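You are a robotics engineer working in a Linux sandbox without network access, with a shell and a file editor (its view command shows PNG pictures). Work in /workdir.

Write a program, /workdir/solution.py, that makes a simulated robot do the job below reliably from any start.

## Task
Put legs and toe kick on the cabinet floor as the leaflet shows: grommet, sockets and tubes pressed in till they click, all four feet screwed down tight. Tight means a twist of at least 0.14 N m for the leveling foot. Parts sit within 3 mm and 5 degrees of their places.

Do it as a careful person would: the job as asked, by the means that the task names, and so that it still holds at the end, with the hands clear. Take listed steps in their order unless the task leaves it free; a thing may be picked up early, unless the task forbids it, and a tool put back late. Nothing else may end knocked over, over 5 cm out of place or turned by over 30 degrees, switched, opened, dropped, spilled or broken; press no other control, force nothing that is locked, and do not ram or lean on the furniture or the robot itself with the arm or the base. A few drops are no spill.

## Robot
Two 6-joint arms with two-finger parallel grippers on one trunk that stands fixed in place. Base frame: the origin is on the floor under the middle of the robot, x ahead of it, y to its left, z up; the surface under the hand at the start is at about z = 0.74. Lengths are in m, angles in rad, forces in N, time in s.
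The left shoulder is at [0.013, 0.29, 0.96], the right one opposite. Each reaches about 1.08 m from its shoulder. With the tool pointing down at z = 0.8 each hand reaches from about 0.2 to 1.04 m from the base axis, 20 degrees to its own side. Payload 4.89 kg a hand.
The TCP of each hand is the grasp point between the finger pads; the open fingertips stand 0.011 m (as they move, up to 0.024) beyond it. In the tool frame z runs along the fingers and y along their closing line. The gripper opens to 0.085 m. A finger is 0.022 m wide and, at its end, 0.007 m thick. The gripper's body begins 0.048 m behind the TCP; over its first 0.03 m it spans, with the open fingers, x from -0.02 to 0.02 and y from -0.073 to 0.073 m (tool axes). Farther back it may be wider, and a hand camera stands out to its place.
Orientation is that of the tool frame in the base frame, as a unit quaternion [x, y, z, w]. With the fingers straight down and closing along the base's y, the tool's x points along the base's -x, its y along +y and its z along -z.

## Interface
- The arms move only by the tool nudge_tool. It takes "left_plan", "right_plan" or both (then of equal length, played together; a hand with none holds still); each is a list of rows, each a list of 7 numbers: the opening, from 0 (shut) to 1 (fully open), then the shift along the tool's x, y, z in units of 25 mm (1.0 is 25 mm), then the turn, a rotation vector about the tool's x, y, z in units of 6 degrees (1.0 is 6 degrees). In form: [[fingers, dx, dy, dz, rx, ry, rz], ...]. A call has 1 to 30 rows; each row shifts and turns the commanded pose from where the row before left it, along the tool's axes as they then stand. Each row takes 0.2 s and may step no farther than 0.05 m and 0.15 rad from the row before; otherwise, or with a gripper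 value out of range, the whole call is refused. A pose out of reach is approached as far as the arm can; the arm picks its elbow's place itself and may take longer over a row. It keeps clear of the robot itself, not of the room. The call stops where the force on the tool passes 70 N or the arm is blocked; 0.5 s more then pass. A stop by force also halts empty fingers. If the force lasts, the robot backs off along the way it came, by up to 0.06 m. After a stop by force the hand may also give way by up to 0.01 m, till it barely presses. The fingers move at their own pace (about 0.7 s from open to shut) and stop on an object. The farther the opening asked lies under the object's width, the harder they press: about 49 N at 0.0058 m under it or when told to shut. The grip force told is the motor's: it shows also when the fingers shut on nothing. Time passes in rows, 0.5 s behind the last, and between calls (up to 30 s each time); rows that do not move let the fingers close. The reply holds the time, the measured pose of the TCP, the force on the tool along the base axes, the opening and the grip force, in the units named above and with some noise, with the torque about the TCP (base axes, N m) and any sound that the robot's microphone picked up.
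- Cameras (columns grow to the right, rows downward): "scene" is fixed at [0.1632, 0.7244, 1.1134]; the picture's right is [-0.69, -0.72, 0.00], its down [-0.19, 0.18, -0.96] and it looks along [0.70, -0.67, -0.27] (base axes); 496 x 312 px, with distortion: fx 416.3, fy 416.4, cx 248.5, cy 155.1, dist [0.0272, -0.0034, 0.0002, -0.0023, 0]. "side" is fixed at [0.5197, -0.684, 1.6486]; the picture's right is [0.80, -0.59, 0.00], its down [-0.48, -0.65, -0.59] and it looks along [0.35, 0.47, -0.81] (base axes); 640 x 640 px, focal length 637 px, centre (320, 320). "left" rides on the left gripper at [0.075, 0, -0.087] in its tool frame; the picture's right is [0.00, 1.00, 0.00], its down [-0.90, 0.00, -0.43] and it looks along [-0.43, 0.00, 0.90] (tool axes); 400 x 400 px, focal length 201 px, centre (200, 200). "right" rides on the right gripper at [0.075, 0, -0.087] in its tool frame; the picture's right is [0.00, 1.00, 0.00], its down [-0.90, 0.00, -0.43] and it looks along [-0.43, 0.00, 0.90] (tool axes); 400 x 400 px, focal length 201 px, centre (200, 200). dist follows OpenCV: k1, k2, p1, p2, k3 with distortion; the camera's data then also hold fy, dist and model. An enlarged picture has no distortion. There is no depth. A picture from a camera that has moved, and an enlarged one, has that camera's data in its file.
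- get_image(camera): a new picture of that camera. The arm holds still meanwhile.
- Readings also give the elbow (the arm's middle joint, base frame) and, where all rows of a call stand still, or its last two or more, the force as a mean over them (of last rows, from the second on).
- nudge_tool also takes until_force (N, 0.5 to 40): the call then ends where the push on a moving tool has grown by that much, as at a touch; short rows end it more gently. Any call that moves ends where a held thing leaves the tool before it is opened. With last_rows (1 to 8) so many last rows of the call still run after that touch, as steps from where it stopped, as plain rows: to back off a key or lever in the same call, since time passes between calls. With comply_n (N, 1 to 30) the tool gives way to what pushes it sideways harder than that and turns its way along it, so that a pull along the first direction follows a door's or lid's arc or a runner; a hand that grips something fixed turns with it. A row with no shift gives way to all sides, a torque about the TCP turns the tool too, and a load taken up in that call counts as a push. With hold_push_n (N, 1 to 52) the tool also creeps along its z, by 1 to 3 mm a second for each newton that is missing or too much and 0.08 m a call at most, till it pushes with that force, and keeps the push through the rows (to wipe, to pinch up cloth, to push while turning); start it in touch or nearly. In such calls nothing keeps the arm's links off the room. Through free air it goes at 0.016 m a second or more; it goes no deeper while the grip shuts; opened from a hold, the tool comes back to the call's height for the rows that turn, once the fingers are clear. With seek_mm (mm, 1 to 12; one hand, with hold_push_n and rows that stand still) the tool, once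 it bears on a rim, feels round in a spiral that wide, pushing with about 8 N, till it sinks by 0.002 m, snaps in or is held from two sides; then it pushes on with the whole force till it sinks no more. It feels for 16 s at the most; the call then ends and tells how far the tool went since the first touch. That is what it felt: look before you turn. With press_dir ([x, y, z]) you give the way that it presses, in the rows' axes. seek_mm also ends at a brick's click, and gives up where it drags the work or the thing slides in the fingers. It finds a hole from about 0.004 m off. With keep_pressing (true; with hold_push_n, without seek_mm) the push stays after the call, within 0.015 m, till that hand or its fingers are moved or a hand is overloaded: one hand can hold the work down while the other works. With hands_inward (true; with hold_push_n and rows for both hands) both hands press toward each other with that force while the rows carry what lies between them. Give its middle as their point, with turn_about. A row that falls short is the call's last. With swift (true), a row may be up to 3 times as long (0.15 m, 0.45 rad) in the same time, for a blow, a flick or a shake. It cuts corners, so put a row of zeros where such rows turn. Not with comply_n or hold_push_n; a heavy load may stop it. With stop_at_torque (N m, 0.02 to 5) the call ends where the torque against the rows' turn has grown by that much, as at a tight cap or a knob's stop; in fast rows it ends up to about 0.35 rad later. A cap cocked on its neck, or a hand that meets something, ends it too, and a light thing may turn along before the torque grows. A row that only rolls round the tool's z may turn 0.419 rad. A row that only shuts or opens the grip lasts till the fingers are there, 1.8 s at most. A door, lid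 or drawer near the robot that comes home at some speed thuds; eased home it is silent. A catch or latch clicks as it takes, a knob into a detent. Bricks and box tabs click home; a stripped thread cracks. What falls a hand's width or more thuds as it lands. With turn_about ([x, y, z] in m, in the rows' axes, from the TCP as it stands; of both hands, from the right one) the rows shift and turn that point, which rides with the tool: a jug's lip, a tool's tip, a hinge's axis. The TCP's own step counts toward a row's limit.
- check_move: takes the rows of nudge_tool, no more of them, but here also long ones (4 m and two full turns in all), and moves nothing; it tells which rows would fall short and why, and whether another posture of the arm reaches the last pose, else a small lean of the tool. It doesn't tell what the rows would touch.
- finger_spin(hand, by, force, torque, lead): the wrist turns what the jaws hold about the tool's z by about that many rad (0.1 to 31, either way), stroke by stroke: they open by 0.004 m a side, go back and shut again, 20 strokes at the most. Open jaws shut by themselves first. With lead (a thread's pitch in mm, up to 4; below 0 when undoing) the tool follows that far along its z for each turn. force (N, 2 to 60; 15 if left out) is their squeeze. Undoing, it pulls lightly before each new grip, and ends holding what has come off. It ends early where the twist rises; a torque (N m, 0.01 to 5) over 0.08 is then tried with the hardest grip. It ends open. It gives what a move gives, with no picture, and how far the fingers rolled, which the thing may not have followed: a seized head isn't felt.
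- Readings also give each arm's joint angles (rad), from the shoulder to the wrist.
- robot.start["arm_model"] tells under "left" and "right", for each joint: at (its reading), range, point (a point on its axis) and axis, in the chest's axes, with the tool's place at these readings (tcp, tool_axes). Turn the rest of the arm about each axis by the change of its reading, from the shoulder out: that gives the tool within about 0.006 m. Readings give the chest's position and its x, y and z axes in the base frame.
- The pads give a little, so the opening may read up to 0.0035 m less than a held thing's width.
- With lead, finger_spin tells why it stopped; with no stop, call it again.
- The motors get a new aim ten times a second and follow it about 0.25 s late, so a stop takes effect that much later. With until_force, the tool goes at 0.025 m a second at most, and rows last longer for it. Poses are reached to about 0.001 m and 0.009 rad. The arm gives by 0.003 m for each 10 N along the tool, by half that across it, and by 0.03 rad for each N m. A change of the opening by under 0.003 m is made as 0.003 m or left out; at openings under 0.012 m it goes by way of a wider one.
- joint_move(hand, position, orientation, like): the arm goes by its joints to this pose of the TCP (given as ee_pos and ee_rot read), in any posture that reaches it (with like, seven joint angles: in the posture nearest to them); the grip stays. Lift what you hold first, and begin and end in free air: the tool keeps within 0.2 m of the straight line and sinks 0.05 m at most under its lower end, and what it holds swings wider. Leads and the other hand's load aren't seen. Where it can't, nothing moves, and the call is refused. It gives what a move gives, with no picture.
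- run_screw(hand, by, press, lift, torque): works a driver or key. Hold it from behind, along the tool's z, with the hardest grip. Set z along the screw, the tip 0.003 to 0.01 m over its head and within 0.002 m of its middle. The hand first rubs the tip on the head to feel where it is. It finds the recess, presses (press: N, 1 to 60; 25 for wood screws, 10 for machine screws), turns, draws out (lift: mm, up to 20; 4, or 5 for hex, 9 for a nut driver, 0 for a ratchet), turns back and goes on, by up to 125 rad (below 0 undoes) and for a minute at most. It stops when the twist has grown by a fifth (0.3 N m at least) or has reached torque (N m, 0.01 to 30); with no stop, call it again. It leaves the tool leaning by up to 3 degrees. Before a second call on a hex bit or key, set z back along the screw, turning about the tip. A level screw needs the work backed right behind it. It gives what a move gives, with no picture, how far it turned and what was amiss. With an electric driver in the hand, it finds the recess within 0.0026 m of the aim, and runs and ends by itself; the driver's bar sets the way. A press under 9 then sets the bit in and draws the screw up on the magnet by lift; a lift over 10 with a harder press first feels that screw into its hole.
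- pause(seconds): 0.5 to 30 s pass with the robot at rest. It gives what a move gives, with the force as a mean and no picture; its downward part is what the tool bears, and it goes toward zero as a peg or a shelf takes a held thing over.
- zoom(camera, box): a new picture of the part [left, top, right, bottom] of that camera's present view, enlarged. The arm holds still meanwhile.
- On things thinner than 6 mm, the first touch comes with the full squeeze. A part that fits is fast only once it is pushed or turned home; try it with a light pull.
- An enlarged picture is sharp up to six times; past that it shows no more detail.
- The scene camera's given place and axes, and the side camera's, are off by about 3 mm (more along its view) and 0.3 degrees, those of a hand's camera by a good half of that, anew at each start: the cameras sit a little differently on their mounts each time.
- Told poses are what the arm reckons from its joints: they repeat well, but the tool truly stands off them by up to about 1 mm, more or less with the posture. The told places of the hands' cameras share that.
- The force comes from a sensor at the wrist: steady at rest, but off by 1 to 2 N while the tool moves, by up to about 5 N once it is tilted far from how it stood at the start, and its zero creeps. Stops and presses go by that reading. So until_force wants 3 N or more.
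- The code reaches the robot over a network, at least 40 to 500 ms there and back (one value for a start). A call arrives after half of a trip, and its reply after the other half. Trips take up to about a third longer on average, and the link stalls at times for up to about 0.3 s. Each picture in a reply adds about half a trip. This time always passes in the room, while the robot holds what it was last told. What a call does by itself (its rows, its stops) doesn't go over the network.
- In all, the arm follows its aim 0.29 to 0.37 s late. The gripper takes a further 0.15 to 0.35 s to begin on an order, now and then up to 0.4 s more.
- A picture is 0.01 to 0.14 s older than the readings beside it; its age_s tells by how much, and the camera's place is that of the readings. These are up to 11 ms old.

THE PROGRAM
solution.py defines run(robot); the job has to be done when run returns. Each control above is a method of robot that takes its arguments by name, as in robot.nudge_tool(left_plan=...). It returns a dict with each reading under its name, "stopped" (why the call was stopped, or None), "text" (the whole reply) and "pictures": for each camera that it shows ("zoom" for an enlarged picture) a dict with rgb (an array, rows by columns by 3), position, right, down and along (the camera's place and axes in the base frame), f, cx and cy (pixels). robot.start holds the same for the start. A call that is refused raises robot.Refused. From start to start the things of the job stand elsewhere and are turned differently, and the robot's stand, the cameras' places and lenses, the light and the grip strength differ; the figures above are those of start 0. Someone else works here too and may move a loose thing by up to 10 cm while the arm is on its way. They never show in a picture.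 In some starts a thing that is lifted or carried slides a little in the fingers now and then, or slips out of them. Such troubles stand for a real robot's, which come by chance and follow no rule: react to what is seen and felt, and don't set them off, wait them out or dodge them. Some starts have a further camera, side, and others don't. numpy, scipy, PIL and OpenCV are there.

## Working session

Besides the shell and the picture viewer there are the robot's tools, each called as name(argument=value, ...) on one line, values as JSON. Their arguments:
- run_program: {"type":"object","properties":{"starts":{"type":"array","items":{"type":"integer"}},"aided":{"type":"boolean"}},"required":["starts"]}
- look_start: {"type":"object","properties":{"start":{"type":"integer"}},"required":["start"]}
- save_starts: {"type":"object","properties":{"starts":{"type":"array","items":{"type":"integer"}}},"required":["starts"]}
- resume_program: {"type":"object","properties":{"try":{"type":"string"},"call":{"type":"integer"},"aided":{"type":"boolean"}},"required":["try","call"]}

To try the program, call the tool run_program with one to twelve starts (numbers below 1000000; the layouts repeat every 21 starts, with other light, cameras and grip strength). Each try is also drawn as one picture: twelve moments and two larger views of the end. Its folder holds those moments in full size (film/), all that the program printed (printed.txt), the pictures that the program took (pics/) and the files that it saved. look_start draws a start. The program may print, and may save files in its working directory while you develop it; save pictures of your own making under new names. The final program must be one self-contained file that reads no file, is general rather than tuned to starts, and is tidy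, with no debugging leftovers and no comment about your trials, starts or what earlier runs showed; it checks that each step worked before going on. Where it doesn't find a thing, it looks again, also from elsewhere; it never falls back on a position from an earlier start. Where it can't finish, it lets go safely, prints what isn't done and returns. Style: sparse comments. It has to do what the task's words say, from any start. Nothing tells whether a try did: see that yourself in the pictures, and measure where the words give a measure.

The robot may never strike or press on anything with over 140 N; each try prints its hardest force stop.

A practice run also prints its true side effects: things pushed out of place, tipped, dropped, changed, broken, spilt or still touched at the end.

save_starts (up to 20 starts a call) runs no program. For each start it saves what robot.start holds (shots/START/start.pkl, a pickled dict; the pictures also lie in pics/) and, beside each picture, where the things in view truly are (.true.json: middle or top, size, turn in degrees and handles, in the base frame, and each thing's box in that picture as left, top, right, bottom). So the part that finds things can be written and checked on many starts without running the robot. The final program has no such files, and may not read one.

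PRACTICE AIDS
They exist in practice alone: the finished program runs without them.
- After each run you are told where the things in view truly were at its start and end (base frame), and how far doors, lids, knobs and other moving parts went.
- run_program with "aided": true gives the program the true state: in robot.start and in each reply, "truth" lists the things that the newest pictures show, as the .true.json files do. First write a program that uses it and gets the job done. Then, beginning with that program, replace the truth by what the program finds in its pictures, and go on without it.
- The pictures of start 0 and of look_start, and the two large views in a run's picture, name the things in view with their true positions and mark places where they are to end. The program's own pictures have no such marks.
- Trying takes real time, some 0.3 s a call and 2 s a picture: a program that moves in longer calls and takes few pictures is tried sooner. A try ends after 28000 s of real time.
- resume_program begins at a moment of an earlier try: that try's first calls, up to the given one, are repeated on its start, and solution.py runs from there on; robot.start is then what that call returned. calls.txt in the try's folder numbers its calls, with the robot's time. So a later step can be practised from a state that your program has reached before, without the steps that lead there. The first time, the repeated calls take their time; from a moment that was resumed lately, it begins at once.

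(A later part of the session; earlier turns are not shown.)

View /workdir/view/a.png

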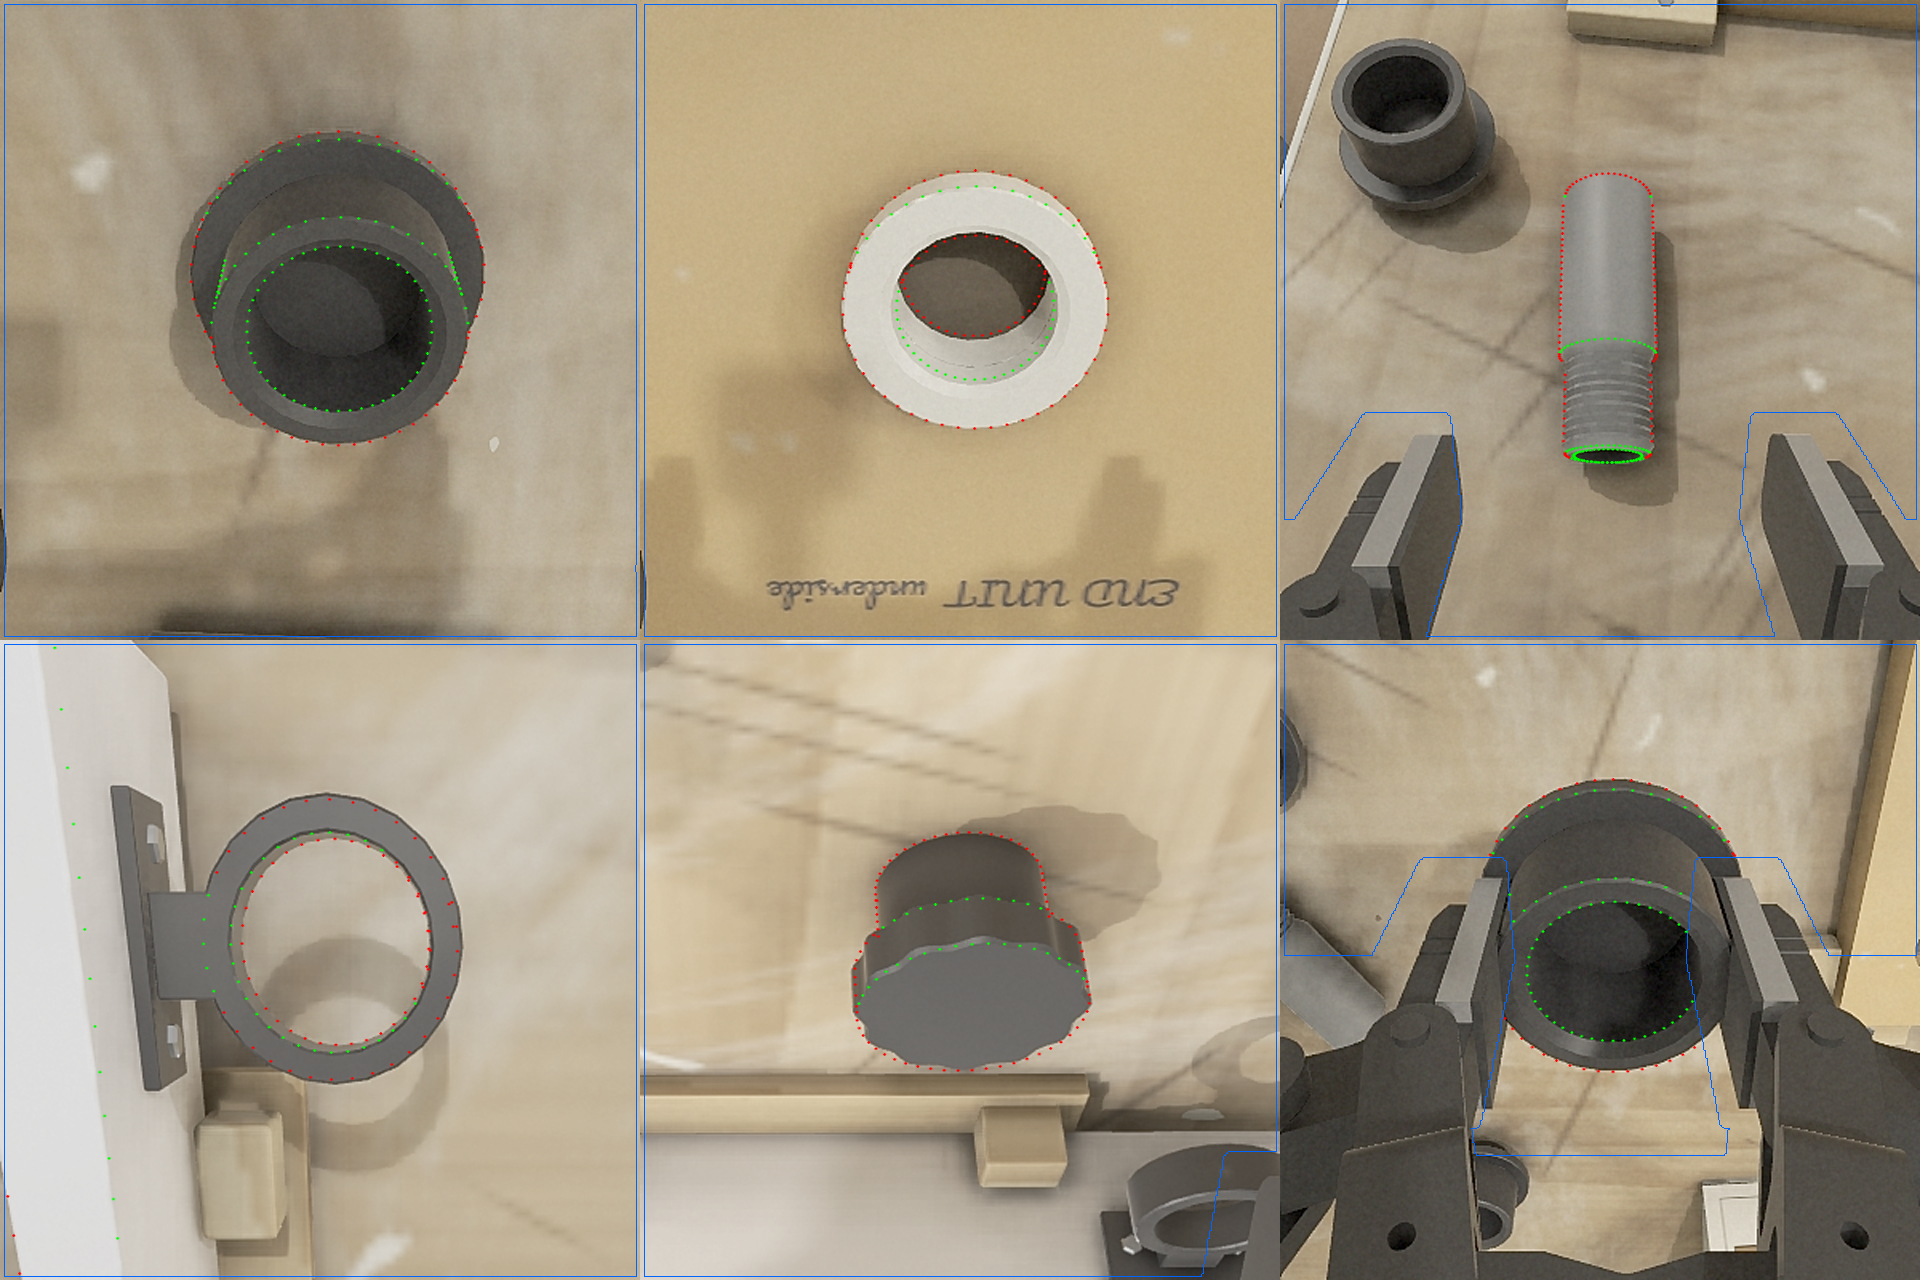

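```bash
cd /workdir; ls -la . src runs view shots | head -120; cat src/a_kin.py
```

```text
.:
total 76
drwxr-xr-x  8 agent agent 4096 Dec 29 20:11 .
drwxr-xr-x 22 root  root  4096 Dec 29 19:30 ..
-rw-r--r--  1 agent agent 1198 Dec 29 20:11 dv.py
-rw-r--r--  1 agent agent 1483 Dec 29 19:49 exp1.py
-rw-r--r--  1 agent agent 2944 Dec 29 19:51 exp2.py
-rw-r--r--  1 agent agent 2244 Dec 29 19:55 exp3.py
-rw-r--r--  1 agent agent  953 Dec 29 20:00 exp4.py
-rw-r--r--  1 agent agent 3302 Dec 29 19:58 explib.py
-rw-r--r--  1 agent agent  728 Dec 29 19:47 mont.py
drwxr-xr-x  2 agent agent 4096 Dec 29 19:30 pics
drwxr-xr-x  8 agent agent 4096 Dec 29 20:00 runs
drwxr-xr-x 28 agent agent 4096 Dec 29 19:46 shots
-rw-r--r--  1 agent agent 4255 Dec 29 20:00 solution.py
drwxr-xr-x  2 agent agent 4096 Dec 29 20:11 src
drwxr-xr-x  3 agent agent 4096 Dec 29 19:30 start0
-rw-r--r--  1 agent agent  478 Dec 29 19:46 truth.py
drwxr-xr-x  2 agent agent 4096 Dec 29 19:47 view
-rw-r--r--  1 agent agent 1028 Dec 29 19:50 vt.py

runs:
total 32
drwxr-xr-x 8 agent agent 4096 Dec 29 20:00 .
drwxr-xr-x 8 agent agent 4096 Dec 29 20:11 ..
drwxr-xr-x 4 agent agent 4096 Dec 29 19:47 003_start0
drwxr-xr-x 4 agent agent 4096 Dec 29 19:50 004_start0
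drwxr-xr-x 4 agent agent 4096 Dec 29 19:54 005_start0
drwxr-xr-x 4 agent agent 4096 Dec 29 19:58 006_start0
drwxr-xr-x 4 agent agent 4096 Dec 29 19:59 007_start0
drwxr-xr-x 4 agent agent 4096 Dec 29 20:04 008_start0

shots:
total 112
drwxr-xr-x 28 agent agent 4096 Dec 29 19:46 .
drwxr-xr-x  8 agent agent 4096 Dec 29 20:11 ..
drwxr-xr-x  3 agent agent 4096 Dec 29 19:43 0
drwxr-xr-x  3 agent agent 4096 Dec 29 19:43 1
drwxr-xr-x  3 agent agent 4096 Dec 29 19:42 10
drwxr-xr-x  3 agent agent 4096 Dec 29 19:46 1000
drwxr-xr-x  3 agent agent 4096 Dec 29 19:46 1001
drwxr-xr-x  3 agent agent 4096 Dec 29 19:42 11
drwxr-xr-x  3 agent agent 4096 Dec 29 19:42 12
drwxr-xr-x  3 agent agent 4096 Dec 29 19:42 13
drwxr-xr-x  3 agent agent 4096 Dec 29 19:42 14
drwxr-xr-x  3 agent agent 4096 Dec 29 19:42 15
drwxr-xr-x  3 agent agent 4096 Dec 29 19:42 16
drwxr-xr-x  3 agent agent 4096 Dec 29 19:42 17
drwxr-xr-x  3 agent agent 4096 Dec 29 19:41 18
drwxr-xr-x  3 agent agent 4096 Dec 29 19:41 19
drwxr-xr-x  3 agent agent 4096 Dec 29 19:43 2
drwxr-xr-x  3 agent agent 4096 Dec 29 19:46 20
drwxr-xr-x  3 agent agent 4096 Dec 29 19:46 21
drwxr-xr-x  3 agent agent 4096 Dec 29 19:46 22
drwxr-xr-x  3 agent agent 4096 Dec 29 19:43 3
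drwxr-xr-x  3 agent agent 4096 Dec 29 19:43 4
drwxr-xr-x  3 agent agent 4096 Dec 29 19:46 42
drwxr-xr-x  3 agent agent 4096 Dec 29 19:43 5
drwxr-xr-x  3 agent agent 4096 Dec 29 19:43 6
drwxr-xr-x  3 agent agent 4096 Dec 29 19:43 7
drwxr-xr-x  3 agent agent 4096 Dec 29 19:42 8
drwxr-xr-x  3 agent agent 4096 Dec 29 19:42 9

src:
total 32
drwxr-xr-x 2 agent agent 4096 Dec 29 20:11 .
drwxr-xr-x 8 agent agent 4096 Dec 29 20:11 ..
-rw-r--r-- 1 agent agent 5123 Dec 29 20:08 a_kin.py
-rw-r--r-- 1 agent agent 6774 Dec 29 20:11 b_shapes.py
-rw-r--r-- 1 agent agent 6142 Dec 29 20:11 c_view.py

view:
total 12232
drwxr-xr-x 2 agent agent    4096 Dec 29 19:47 .
drwxr-xr-x 8 agent agent    4096 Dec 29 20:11 ..
-rw-r--r-- 1 agent agent 2801149 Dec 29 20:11 a.png
-rw-r--r-- 1 agent agent 2435571 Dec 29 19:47 b.png
-rw-r--r-- 1 agent agent 4292823 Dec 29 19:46 m1.png
-rw-r--r-- 1 agent agent 2979748 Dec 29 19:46 m2.png
"""Fits the grommet, sockets, tubes, toe kick and feet to the cabinet floor, using the hand cameras."""
import itertools

import cv2
import numpy as np
from scipy import ndimage
from scipy.optimize import least_squares
from scipy.spatial.transform import Rotation

X, Y, Z = np.eye(3)
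DEG = np.pi / 180
TABLE = 0.74
FULL_OPEN = 0.085
TOOL_DOWN = np.diag([-1.0, 1.0, -1.0])


class Trouble(Exception):
    """A step did not work; it may be tried again."""


# ---------------------------------------------------------------- geometry

def norm(v):
    return float(np.linalg.norm(v))


def unit(v):
    return v / np.maximum(np.linalg.norm(v, axis=-1, keepdims=True), 1e-12)


def cross(a, b):
    return np.array([a[1] * b[2] - a[2] * b[1], a[2] * b[0] - a[0] * b[2], a[0] * b[1] - a[1] * b[0]])


def turn(rotvec):
    return cv2.Rodrigues(np.asarray(rotvec, float))[0]


def rotvec(R):
    return Rotation.from_matrix(R).as_rotvec()


def pose(p, R=None):
    T = np.eye(4)
    T[:3, 3] = p
    if R is not None:
        T[:3, :3] = R
    return T


def inverse(T):
    return pose(-T[:3, :3].T @ T[:3, 3], T[:3, :3].T)


def carry(T, points):
    return np.asarray(points) @ T[:3, :3].T + T[:3, 3]


def shifted(T, by):
    return pose(T[:3, 3] + by, T[:3, :3])


def turned_about(T, point, by):
    R = turn(by)
    return pose(point + R @ (T[:3, 3] - point), R @ T[:3, :3])


def gap(A, B):
    return norm(A[:3, 3] - B[:3, 3]), norm(rotvec(A[:3, :3].T @ B[:3, :3]))


def aimed(yaw, lean=0.0):
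    """Tool axes pointing down, leant toward the heading yaw."""
    return turn(Z * yaw) @ turn(-Y * lean) @ TOOL_DOWN


def standing(p, axis):
    """A frame at p with z along axis and y level."""
    y = cross(Z, axis)
    y = unit(y) if norm(y) > 1e-6 else Y
    return pose(p, np.column_stack([cross(y, axis), y, axis]))


def between(A, B, step=0.04, swing=0.13):
    shift, angle = gap(A, B)
    n = int(max(1, np.ceil(shift / step), np.ceil(angle / swing)))
    w = rotvec(A[:3, :3].T @ B[:3, :3])
    return [pose(A[:3, 3] + (B[:3, 3] - A[:3, 3]) * k / n, A[:3, :3] @ turn(w * k / n)) for k in range(1, n + 1)]


class Kinematics:
    """Closed-form model of one arm, in its elbow-up, wrist-out posture. The left arm mirrors the right."""

    def __init__(self, model, chest):
        point, axis = np.array(model["point"]), np.array(model["axis"])
        self.mirror = np.array([1, -np.sign(point[0][1]), 1])
        self.base = point[0] + chest
        self.upper = norm(cross(point[3] - point[1], axis[1]))
        self.fore = norm(cross(point[4] - point[3], axis[1]))
        self.offset = abs((point[5] - point[0]) @ axis[1])
        self.wrist = abs((point[6] - point[5]) @ axis[5])
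        self.tool = abs((model["tcp"] - point[5]) @ axis[6])
        self.low, self.high = np.delete(model["range"], 2, axis=0).T + [[0.08], [-0.08]]
        self.low[4], self.high[4] = 0.4, np.pi - 0.4

    def solve(self, T):
        x, z = T[:3, 0] * self.mirror, T[:3, 2] * self.mirror
        w = (T[:3, 3] - self.base) * self.mirror - self.tool * z
        q1 = np.arctan2(w[1], w[0]) - np.arcsin(min(1, self.offset / np.hypot(w[0], w[1])))
        out, side = np.array([np.cos(q1), np.sin(q1), 0]), np.array([-np.sin(q1), np.cos(q1), 0])
        u = unit(cross(z, side))
        r, h = (w - self.wrist * u) @ out, w[2] - self.wrist * u[2]
        bend = (r * r + h * h - self.upper ** 2 - self.fore ** 2) / (2 * self.upper * self.fore)
        if abs(bend) > 1:
            return None
        q3 = np.arccos(bend)
        q2 = np.arctan2(r, h) - np.arctan2(self.fore * np.sin(q3), self.upper + self.fore * bend)
        q = np.array([q1, q2, q3, q2 + q3 + np.arctan2(u[2], u @ out), np.arccos(np.clip(z @ side, -1, 1)),
                      np.arctan2(x @ cross(u, z), -x @ u)])
        return q if np.all((q > self.low) & (q < self.high)) else None

    def chain(self, q):
        out, side = np.array([np.cos(q[0]), np.sin(q[0]), 0]), np.array([-np.sin(q[0]), np.cos(q[0]), 0])
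        elbow = self.upper * (np.sin(q[1]) * out + np.cos(q[1]) * Z)
        first = elbow + self.fore * (np.sin(q[1] + q[2]) * out + np.cos(q[1] + q[2]) * Z)
        pitch = q[3] - q[1] - q[2]
        u = np.cos(pitch) * out + np.sin(pitch) * Z
        second = first + self.offset * side
        z = np.cos(q[4]) * side + np.sin(q[4]) * cross(side, u)
        x = np.sin(q[5]) * cross(u, z) - np.cos(q[5]) * u
        joints = np.array([elbow, first, second, second + self.wrist * u]) * self.mirror + self.base
        return joints, x * self.mirror, z * self.mirror

    def forward(self, q):
        joints, x, z = self.chain(q)
        return pose(joints[3] + self.tool * z, np.column_stack([x, cross(z, x), z]))

    def balls(self, q):
        elbow, first, second, third = self.chain(q)[0]
        fore = first + np.linspace(0.1, 1, 8)[:, None] * (elbow - first)
        across = first + np.linspace(-0.25, 1, 5)[:, None] * (second - first)
        along = second + np.array([[-0.15], [0.4], [1.0]]) * (third - second)
        return np.vstack([fore, across, along]), np.r_[np.full(6, 0.045), 0.06, 0.065, np.full(8, 0.047)]
```

```bash
cd /workdir; cat src/b_shapes.py; cat src/c_view.py
```

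```text
# ---------------------------------------------------------------- the parts and the hand

def circle(centre, radius, count=48):
    a = np.linspace(0, 2 * np.pi, count, endpoint=False)
    out = np.column_stack([np.cos(a), np.sin(a), 0 * a])
    return centre + radius * out, np.cross(Z, out)


def line(a, b, spacing=0.003):
    points = np.linspace(a, b, max(4, int(norm(b - a) / spacing)))[1:-1]
    return points, np.tile(unit(b - a), (len(points), 1))


def corners(*spans):
    return np.array(list(itertools.product(*spans)), float)


class Round:
    """A turned part, from its profile of (radius, height) in mm. Its frame has z up as it is fitted."""

    def __init__(self, name, tone, profile, rims, width, grip_at, lowest, steepest):
        self.name, self.tone = name, tone
        self.profile, self.rims = np.array(profile) / 1000, np.array(rims) / 1000
        self.radius, self.height = self.profile.max(axis=0)
        self.width, self.grip_at, self.lowest, self.steepest = width, grip_at, lowest, steepest * DEG
        self.middle = Z * self.height / 2
        self.section = np.zeros((400, 120), np.uint8)
        cv2.fillPoly(self.section, [np.round((self.profile * 4000 + [-0.5, 3.5]) * 16).astype(np.int32)], 1, shift=4)
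        self.hull = np.vstack([circle(Z * h, r, 16)[0] for r, h in self.rims])

    def inside(self, p):
        column = np.minimum(np.hypot(p[..., 0], p[..., 1]) * 4000, 119).astype(int)
        return self.section[np.clip(p[..., 2] * 4000 + 4, 0, 399).astype(int), column] > 0

    def edges(self, eye):
        found = [circle(Z * h, r) for r, h in self.rims]
        for (r0, h0), (r1, h1) in zip(self.profile, self.profile[1:]):
            if r0 == r1 and h1 - h0 > 0.008 and norm(eye[:2]) > r0:
                for side in (-1, 1):
                    a = np.arctan2(eye[1], eye[0]) + side * np.arccos(r0 / norm(eye[:2]))
                    foot = r0 * np.array([np.cos(a), np.sin(a), 0])
                    found.append(line(foot + Z * h0, foot + Z * h1, 0.002))
        points, tangents = map(np.vstack, zip(*found))
        return points, tangents, np.full(len(points), self.tone)


class Kick:
    """The toe kick. Its frame lies under the board's middle, with y toward the rings."""
    name, tone = "toe kick", 1
    length, width, height = 0.32, 0.016, 0.075
    rings = np.array([[-0.115, 0.039, 0], [0.115, 0.039, 0]])
    bore, rim, ring_low, ring_high = 0.0165, 0.021, 0.032, 0.044
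    grip_at, lowest, steepest = 0.062, 0.03, 30 * DEG
    middle = Z * 0.062
    hull = np.vstack([corners(np.linspace(-0.16, 0.16, 17), (-0.008, 0.008), (0, 0.075)),
                      circle(rings[0] + Z * ring_low, rim, 12)[0], circle(rings[1] + Z * ring_low, rim, 12)[0]])

    def inside(self, p):
        x, y, z = np.abs(p[..., 0]), p[..., 1], p[..., 2]
        r = np.hypot(x - self.rings[1, 0], y - self.rings[1, 1])
        board = (x < self.length / 2) & (np.abs(y) < self.width / 2) & (z > 0) & (z < self.height)
        stem = (np.abs(x - self.rings[1, 0]) < 0.009) & (y > 0) & (y < self.rings[1, 1])
        return board | ((r > self.bore) & ((r < self.rim) | stem) & (z > self.ring_low) & (z < self.ring_high))

    def edges(self, eye):
        a, b, c, d = corners((-self.length / 2, self.length / 2), (-self.width / 2, self.width / 2), [self.height])
        board = [line(a, c, 0.006), line(b, d, 0.006), line(a, b, 0.002), line(c, d, 0.002)]
        rings = [circle(p + Z * h, r, 36) for p in self.rings for r in (self.bore, self.rim)
                 for h in (self.ring_low, self.ring_high)]
        points, tangents = map(np.vstack, zip(*board, *rings))
        return points, tangents, np.where(points[:, 2] > self.ring_high + 0.001, 1, -1)


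class Hole:
    tone, middle = -1, np.zeros(3)

    def __init__(self, radius):
        self.radius = radius

    def inside(self, p):
        return (np.hypot(p[..., 0], p[..., 1]) < self.radius) & (np.abs(p[..., 2]) < 0.0015)

    def edges(self, eye):
        return *circle(np.zeros(3), self.radius), np.full(48, self.tone)


GROMMET = Round("grommet", 1, [(15, 0), (18, 0), (19.6, 2), (19.6, 12), (25, 12), (25, 22), (17, 22), (15, 20)],
                [(15, 0), (18, 0), (19.6, 2), (25, 12), (25, 22), (15, 20)], 0.050, 0.019, 0.0135, 15)
SOCKET = Round("socket", -1, [(0, 0), (15, 0), (17.1, 2.2), (17.1, 12), (27, 12), (27, 17), (21, 17), (21, 39),
                              (17.3, 39), (15.3, 37), (15.3, 17), (0, 17)],
               [(15, 0), (17.1, 2.2), (27, 12), (27, 17), (21, 39), (15.3, 37)], 0.042, 0.032, 0.019, 45)
TUBE = Round("tube", 0, [(11, 0), (14, 0), (15, 1.5), (15, 57), (13, 61), (13, 86), (12, 88), (10, 88)],
             [(11, 0), (14.5, 0.5), (15, 57), (12.5, 87.5), (10, 88)], 0.030, 0.044, 0.027, 55)
FOOT = Round("foot", -1, [(14, 2), (16, 0), (20, 0), (20, 24), (26, 24), (26, 36), (0, 36), (0, 24), (14, 24)],
             [(14, 2), (20, 0), (26, 24), (26, 36)], 0.053, 0.030, 0.014, 50)
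KICK = Kick()

PANEL_THICKNESS = 0.018
HOLES = np.array([[0, 0, 0], [0.065, 0.115, 0], [0.065, -0.115, 0], [-0.065, 0.115, 0], [-0.065, -0.115, 0]])
HOLE_SHAPES = [Hole(0.020)] + [Hole(0.0175)] * 4
CAMERA_MOUNT = pose([0.075, 0, -0.087], np.column_stack([Y, unit(-0.9026 * X - 0.4305 * Z),
                                                          unit(0.9026 * Z - 0.4305 * X)]))


def fingertip(opening):
    """How far the fingertips stand beyond the TCP."""
    return np.sqrt(0.0571 ** 2 - (opening / 2 - 0.0049) ** 2) - 0.032


def hand_blocks(opening):
    """Convex pieces that cover the gripper as its camera sees it."""
    y, tip = opening / 2, fingertip(opening)
    finger = corners((-0.012, 0.012), (y - 0.0005, y + 0.015), (tip - 0.04, tip + 0.001))
    links = np.vstack([corners((-0.02, 0.02), (y + 0.001, y + 0.03), [tip - 0.04]),
                       corners((-0.02, 0.02), (0.006, 0.075), [-0.07])])
    palm = corners((-0.02, 0.022), (-0.03, 0.03), (-0.085, -0.048))
    return [finger, links, finger * [1, -1, 1], links * [1, -1, 1], palm]


def hand_balls(opening):
    """The hand as balls, for keeping it clear of things."""
    y, tip = opening / 2, fingertip(opening)
    side = np.vstack([corners((-0.008, 0, 0.008), (y + 0.002, y + 0.005), tip - np.array([0.003, 0.012, 0.024]), [0.003]),
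                      corners([0], [y + 0.006], tip - np.array([0.018, 0.03]), [0.011]),
                      [[0, y + 0.016, tip - 0.052, 0.022], [0, y / 2 + 0.033, -0.066, 0.024], [0, 0.02, -0.07, 0.024]]])
    body = [[0, 0, -z, 0.043] for z in (0.1, 0.13, 0.165, 0.2)] + [[0, 0, -0.28, 0.047]]
    fittings = [[0.08, 0, -0.096, 0.024], [0.055, 0, -0.112, 0.012], [-0.043, 0, -0.108, 0.028]]
    balls = np.vstack([side, side * [1, -1, 1, 1], body, fittings])
    return balls[:, :3], balls[:, 3]


# ---------------------------------------------------------------- seeing

def sample(image, uv):
    flat = np.float32(uv).reshape(-1, uv.shape[-2], 2)
    values = cv2.remap(image, flat, None, cv2.INTER_LINEAR, borderMode=cv2.BORDER_REPLICATE)
    return values.reshape(uv.shape[:-1] + image.shape[2:])


def ramp(values, zero, one):
    return np.clip((values - zero) / (one - zero), 0, 1).astype(np.float32)


class View:
    """One picture of a hand camera."""

    def __init__(self, picture, correction, opening):
        axes = np.column_stack([picture["right"], picture["down"], picture["along"]])
        self.told = pose(picture["position"], turn(rotvec(axes)))
        self.tool = self.told @ inverse(CAMERA_MOUNT)
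        self.f, self.centre = picture["f"], np.array([picture["cx"], picture["cy"]]) - 0.5
        self.correct(correction)
        self.rgb = np.float32(picture["rgb"])
        soft = cv2.GaussianBlur(self.rgb, (0, 0), 0.7) + 4
        self.light, self.tint = np.log(soft.mean(axis=2)), np.log(soft[..., 2] / soft[..., 0])
        self.free = np.zeros(self.light.shape, np.float32)
        self.free[2:-2, 2:-2] = 1
        for block in hand_blocks(opening):
            self.blank(self.free, carry(self.tool, block), 3)
        self.slopes = {}

    def correct(self, correction):
        self.T = self.told @ correction
        self.eye = self.T[:3, 3]

    def project(self, points):
        p = (points - self.eye) @ self.T[:3, :3]
        return self.centre + self.f * p[..., :2] / np.maximum(p[..., 2:], 0.005)

    def on_level(self, uv, z):
        rays = np.concatenate([(uv - self.centre) / self.f, np.ones(uv.shape[:-1] + (1,))], axis=-1) @ self.T[:3, :3].T
        return self.eye + rays * (z - self.eye[2]) / np.minimum(rays[..., 2:], -0.05)

    def blank(self, image, points, rim=1):
        hull = cv2.convexHull(np.clip(self.project(points), -3000, 3000).round().astype(np.int32))
        cv2.fillConvexPoly(image, hull, 0)
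        cv2.polylines(image, [hull], True, 0, rim)

    def shown(self, points):
        return float(sample(self.free, self.project(points)).mean())

    def slope(self, blur):
        """Gradients of brightness and tint, scaled so that a step reads as its height."""
        if blur not in self.slopes:
            layers = []
            for image, sigma in ((self.rgb.mean(axis=2), blur), (self.tint, np.hypot(blur, 1))):
                soft = cv2.GaussianBlur(image, (0, 0), sigma) * (2.5 * np.hypot(sigma, 0.7))
                layers += np.gradient(soft)[::-1]
            self.slopes[blur] = np.dstack(layers).astype(np.float32)
        return self.slopes[blur]


class Outline:
    """The edges of a shape that a view shows, scored against the picture for small moves of the shape."""

    def __init__(self, shape, T, view):
        self.view = view
        eye = carry(inverse(T), view.eye)
        points, tangents, tones = shape.edges(eye)
        sight = unit(eye - points)
        across = unit(np.cross(sight, tangents))
        march = np.r_[-0.06:-0.01:0.003, -0.01:0.012:0.001, 0.012:0.09:0.003]
        hits = [shape.inside((points + s * across)[:, None] + march[:, None] * sight[:, None]) for s in (-5e-4, 5e-4)]
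        hidden = np.logical_and(*[h[:, march > 0.0025].any(axis=1) for h in hits])
        outward = hits[0].any(axis=1).astype(int) - hits[1].any(axis=1)
        across[outward < 0] *= -1
        self.points, self.outer, self.tones = carry(T, points[~hidden]), outward[~hidden] != 0, tones[~hidden]
        self.normals = unit(view.project(carry(T, (points + 1e-3 * across)[~hidden])) - view.project(self.points))
        self.scale = view.f / ((carry(T, shape.middle) - view.eye) @ view.T[:3, 2])
        self.seen = sample(view.free, view.project(self.points)) > 0.99

    def moved(self, moves, which):
        return self.view.project(self.points[which] @ moves[:, :3, :3].transpose(0, 2, 1) + moves[:, None, :3, 3])

    def strengths(self, moves, blur):
        g, n = sample(self.view.slope(blur), self.moved(moves, self.seen)), self.normals[self.seen]
        step, tint = (g[..., :2] * n).sum(axis=-1), (g[..., 2:] * n).sum(axis=-1)
        outer, tones = self.outer[self.seen], self.tones[self.seen]
        step = np.where(outer & (tones < 0), np.maximum(step, 0), np.abs(step))
        step = np.where(outer & (tones >= 0), 0.4 * step + 200 * np.maximum(-tint, 0), step)
        return np.log1p(step / 15) * np.where(outer, 1, 0.7)

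    def contrast(self, moves, image):
        """How much more of the image there is just inside the silhouette than just outside it."""
        which = self.seen & self.outer
        if which.sum() < 12:
            return np.zeros(len(moves))
        uv, step = self.moved(moves, which), self.normals[which] * max(1.5, 0.003 * self.scale)
        inner = 0.6 * sample(image, uv - step) + 0.4 * sample(image, uv - 2 * step)
        return (inner - sample(image, uv + step)).mean(axis=1)


def small_moves(pivot, shifts, turns, count):
    """A grid of rigid moves; shifts and turns are vectors that give each freedom's reach."""
    grid = corners(*[np.linspace(-1, 1, count)] * (len(shifts) + len(turns)))
    R = Rotation.from_rotvec(grid[:, len(shifts):] @ np.reshape(turns, (-1, 3))).as_matrix()
    moves = np.tile(np.eye(4), (len(grid), 1, 1))
    moves[:, :3, :3], moves[:, :3, 3] = R, pivot - R @ pivot + grid[:, :len(shifts)] @ np.array(shifts)
    return moves


def fit(shape, T, view, shifts, turns=(), finest=0.0001):
    """Moves a shape onto the picture's edges. Gives its pose and the mean strength of its edges there."""
    shifts, turns = np.array(shifts, float), np.array(turns, float)
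    while True:
        outline = Outline(shape, T, view)
        if outline.seen.sum() < 15:
            return T, 0.0
        step = norm(shifts[0]) / 4
        moves = small_moves(carry(T, shape.middle), shifts, turns, 9)
        scores = outline.strengths(moves, max(0.7, round(0.6 * step * outline.scale))).mean(axis=1)
        T = moves[scores.argmax()] @ T
        if step <= finest:
            return T, float(scores.max())
        shifts, turns = shifts * 0.4, turns * 0.4
```

```bash
cd /workdir; cat dv.py vt.py mont.py truth.py explib.py; cat exp4.py
```

```text
import glob,pickle,json
src=''.join(open(f).read() for f in sorted(glob.glob('/workdir/src/*.py')))
exec(compile(src,'solution','exec'))
np.set_printoptions(precision=4,suppress=True,linewidth=170)
def draw(view,items,k=2,gain=1.0,mask=True):
    im=np.clip(255*(view.rgb/255)**gain,0,255).astype(np.uint8)[:,:,::-1]
    im=cv2.resize(im,None,fx=k,fy=k,interpolation=cv2.INTER_CUBIC)
    if mask:
        cs,_=cv2.findContours(cv2.resize((view.free>0.5).astype(np.uint8),None,fx=k,fy=k,interpolation=cv2.INTER_NEAREST),cv2.RETR_LIST,cv2.CHAIN_APPROX_NONE); cv2.drawContours(im,cs,-1,(255,100,0),1)
    for it in items:
        shape,T=it[:2]
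        o=Outline(shape,T,view)
        for p,ou in zip((view.project(o.points[o.seen])+0.5)*k-0.5,o.outer[o.seen]): cv2.circle(im,tuple((p*16).round().astype(int).tolist()),12,(0,0,255) if ou else (0,255,0),-1,cv2.LINE_AA,4)
        if len(it)>2: cv2.putText(im,it[2],tuple(((view.project(T[:3,3]))*k+[-25,-12*k]).astype(int).tolist()),0,0.45,(255,0,255),1)
    return im
def grid(ims,cols,out='/workdir/view/a.png'):
    ims=list(ims)+[ims[0]*0]*(-len(ims)%cols)
    cv2.imwrite(out,np.vstack([np.hstack(ims[i:i+cols]) for i in range(0,len(ims),cols)]))
import numpy as np, cv2, pickle, json
np.set_printoptions(precision=4,suppress=True,linewidth=160)
def loadpic(f):
    c=json.load(open(f[:-4]+'.json')); c={k:(np.array(v) if isinstance(v,list) else v) for k,v in c.items()}; c['rgb']=cv2.imread(f)[:,:,::-1].copy(); return c
def proj(c,P):
    d=np.asarray(P)-c['position']; z=d@c['along']
    return np.stack([c['cx']+c['f']*(d@c['right'])/z-0.5,c['cy']+c['f']*(d@c['down'])/z-0.5],-1)
def back(c,uv,z):
    uv=np.asarray(uv,float)+0.5; d=c['along']+(uv[...,:1]-c['cx'])/c['f']*c['right']+(uv[...,1:]-c['cy'])/c['f']*c['down']
    return c['position']+d*((z-c['position'][2])/d[...,2:])
def ortho(c,x0,x1,y0,y1,z,res):
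    X,Y=np.meshgrid(np.arange(x0,x1,res),np.arange(y0,y1,res),indexing='ij')
    uv=proj(c,np.stack([X,Y,X*0+z],-1)).astype(np.float32)
    return cv2.remap(c['rgb'],uv[...,0],uv[...,1],cv2.INTER_CUBIC)
def circ(P):
    A=np.c_[2*P[:,:2],np.ones(len(P))]; s=np.linalg.lstsq(A,(P[:,:2]**2).sum(1),rcond=None)[0]
    return s[:2],np.sqrt(s[2]+s[0]**2+s[1]**2)
import cv2,sys,numpy as np
def mont(files,out,cols=3,size=None):
    ims=[cv2.imread(f) for f in files]
    if size: ims=[cv2.resize(i,(size,int(size*i.shape[0]/i.shape[1])),interpolation=cv2.INTER_AREA if size<i.shape[1] else cv2.INTER_CUBIC) for i in ims]
    h=max(i.shape[0] for i in ims); w=max(i.shape[1] for i in ims)
    rows=(len(ims)+cols-1)//cols
    M=np.zeros((rows*h,cols*w,3),np.uint8)
    for k,(i,f) in enumerate(zip(ims,files)):
        i=i.copy(); cv2.putText(i,f.split('/')[-1][:-4],(3,14),0,0.45,(0,0,255),1)
        M[k//cols*h:k//cols*h+i.shape[0],k%cols*w:k%cols*w+i.shape[1]]=i
    cv2.imwrite(out,M)
if __name__=='__main__':
    mont(sys.argv[4:],sys.argv[1],int(sys.argv[2]),int(sys.argv[3]) or None)
import json,glob,sys
def things(s):
    out=[]
    for f in sorted(glob.glob(f'shots/{s}/pics/*.true.json')):
        for t in json.load(open(f))['things']:
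            if not any(o['name']==t['name'] and o.get('centre')==t.get('centre') for o in out):
                out.append(t)
    return sorted(out,key=lambda t:t['name'])
if __name__=='__main__':
    for s in sys.argv[1:]:
        print('---',s)
        for t in things(s): print({k:v for k,v in t.items() if k!='box'})
import numpy as np, pickle
from scipy.spatial.transform import Rotation as Rot
np.set_printoptions(precision=4,suppress=True,linewidth=160)
def rv(v): return Rot.from_rotvec(v).as_matrix()
def vr(R): return Rot.from_matrix(R).as_rotvec()
DOWN=np.diag([-1.,1,-1])
def tool(yaw=0,tilt=0):
    return rv([0,0,np.radians(yaw)])@rv([0,-np.radians(tilt),0])@DOWN
class Bot:
    def __init__(s,robot):
        s.r=robot; s.last=robot.start; s.grip={'left':1.,'right':1.}; s.log=[]
    def call(s,name,**k):
        r=getattr(s.r,name)(**k)
        if 'left_ee_pos' in r: s.last=r
        return r
    def pose(s,h): return np.array(s.last[h+'_ee_pos']),Rot.from_quat(s.last[h+'_ee_rot']).as_matrix()
    def rows(s,h,p,R,step=0.04,turn=0.14):
        p0,R0=s.pose(h); w=vr(R0.T@R)
        n=int(max(1,np.ceil(np.linalg.norm(p-p0)/step),np.ceil(np.linalg.norm(w)/turn)))
        out=[];Rk=R0
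        for i in range(n):
            out.append([s.grip[h],*(Rk.T@(p-p0)/n/0.025),*(w/n/np.radians(6))]); Rk=Rk@rv(w/n)
        return [[float(x) for x in r] for r in out]
    def move(s,h,p,R=None,step=0.04,quiet=False,**k):
        p=np.array(p,float); R=s.pose(h)[1] if R is None else R
        rows=s.rows(h,p,R,step)
        for i in range(0,len(rows),30):
            r=s.call('nudge_tool',**{h+'_plan':rows[i:i+30]},**k)
            if r['stopped']: break
        p1,R1=s.pose(h)
        if not quiet: print('move',h,p,'err mm',((p1-p)*1000).round(1),'deg',np.degrees(vr(R1@R.T)).round(2),s.say(h))
        return r
    def say(s,h):
        r=s.last
        extra={k:v for k,v in r.items() if not k.startswith(('left_','right_','chest')) and k not in('text','truth','pictures','stopped','time_s','arm_model') and 'allow' not in k}
        return f"t={r['time_s']} F={r[h+'_contact_force']} M={r[h+'_moment']} w={r[h+'_gripper_width']} gf={r[h+'_grasp_force']} stop={r['stopped']} {extra}"
    def jaws(s,h,w,n=1):
        s.grip[h]=float(np.clip(w/0.085,0,1))
        r=s.call('nudge_tool',**{h+'_plan':[[s.grip[h],0,0,0,0,0,0]]*n})
        print('jaws',w,s.say(h))
        return r
    def zoom(s,cam,P=None,k=1,size=400):
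        if P is None or k==1: box=[0,0,400,400]
        else:
            c=s.call('get_image',camera=cam)['pictures'][cam] if cam in('scene','side') and False else None
            if cam in('left','right'):
                p,R=s.pose(cam); d=R.T@(np.array(P)-p)-[0.075,0,-0.087]
                u=200+200.8*d[1]/(d@[-0.431,0,0.9023]); v=200+200.8*(d@[-0.9023,0,-0.431])/(d@[-0.431,0,0.9023]); W=H=400
            else:
                c=s.fixed(cam); d=np.array(P)-c['position']; H,W=c['rgb'].shape[:2]
                u=c['cx']+c['f']*(d@c['right'])/(d@c['along']); v=c['cy']+c['f']*(d@c['down'])/(d@c['along'])
            a,b=W/k/2,H/k/2; u=np.clip(u,a,W-a); v=np.clip(v,b,H-b)
            box=[int(round(x)) for x in (u-a,v-b,u+a,v+b)]
        r=s.call('zoom',camera=cam,box=box)
        s.log.append(dict(cam=cam,pic=r['pictures']['zoom'],read={k:v for k,v in s.last.items() if k not in('pictures','text')},truth=r.get('truth')))
        return r
    def fixed(s,cam):
        if not hasattr(s,'fx'): s.fx={}
        if cam not in s.fx: s.fx[cam]=s.call('get_image',camera=cam)['pictures'][cam]
        return s.fx[cam]
    def save(s): pickle.dump(s.log,open('log.pkl','wb'))
def tr(b,name,p):
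    r=b.call('pause',seconds=0.5)
    T=[t for t in r['truth'] if t['name']==name]
    t=min(T,key=lambda t:np.linalg.norm(np.array(t['centre'])-p)); print('  TRUE',t['centre'],t['yaw'],t['tilt'],t['foot_top_z'],r['left_moment'])
def run(robot):
    b=Bot(robot); b.grip['left']=0
    H=np.array([0.7685,0.065,0.785])
    b.zoom('scene',H+[0,0,0.06],6)
    b.jaws('left',0.064); tr(b,'leveling foot',H)
    for i in range(7):
        r=b.call('finger_spin',hand='left',by=6.28,force=20,lead=3.0,torque=0.25)
        print(b.pose('left')[0],b.say('left')); tr(b,'leveling foot',H)
        if i==0: print(r['text'])
        if r['stopped']: break
    b.zoom('scene',H+[0,0,0.06],6)
    b.jaws('left',0.0)
    for i in range(25):
        r=b.call('nudge_tool',left_plan=[[0,0,0,0,0,0,0.2]]); print(np.degrees(vr(b.pose('left')[1]@DOWN.T))[2].round(2),b.say('left'))
        if 'heard' in r: break
    tr(b,'leveling foot',H)
    b.save()
```

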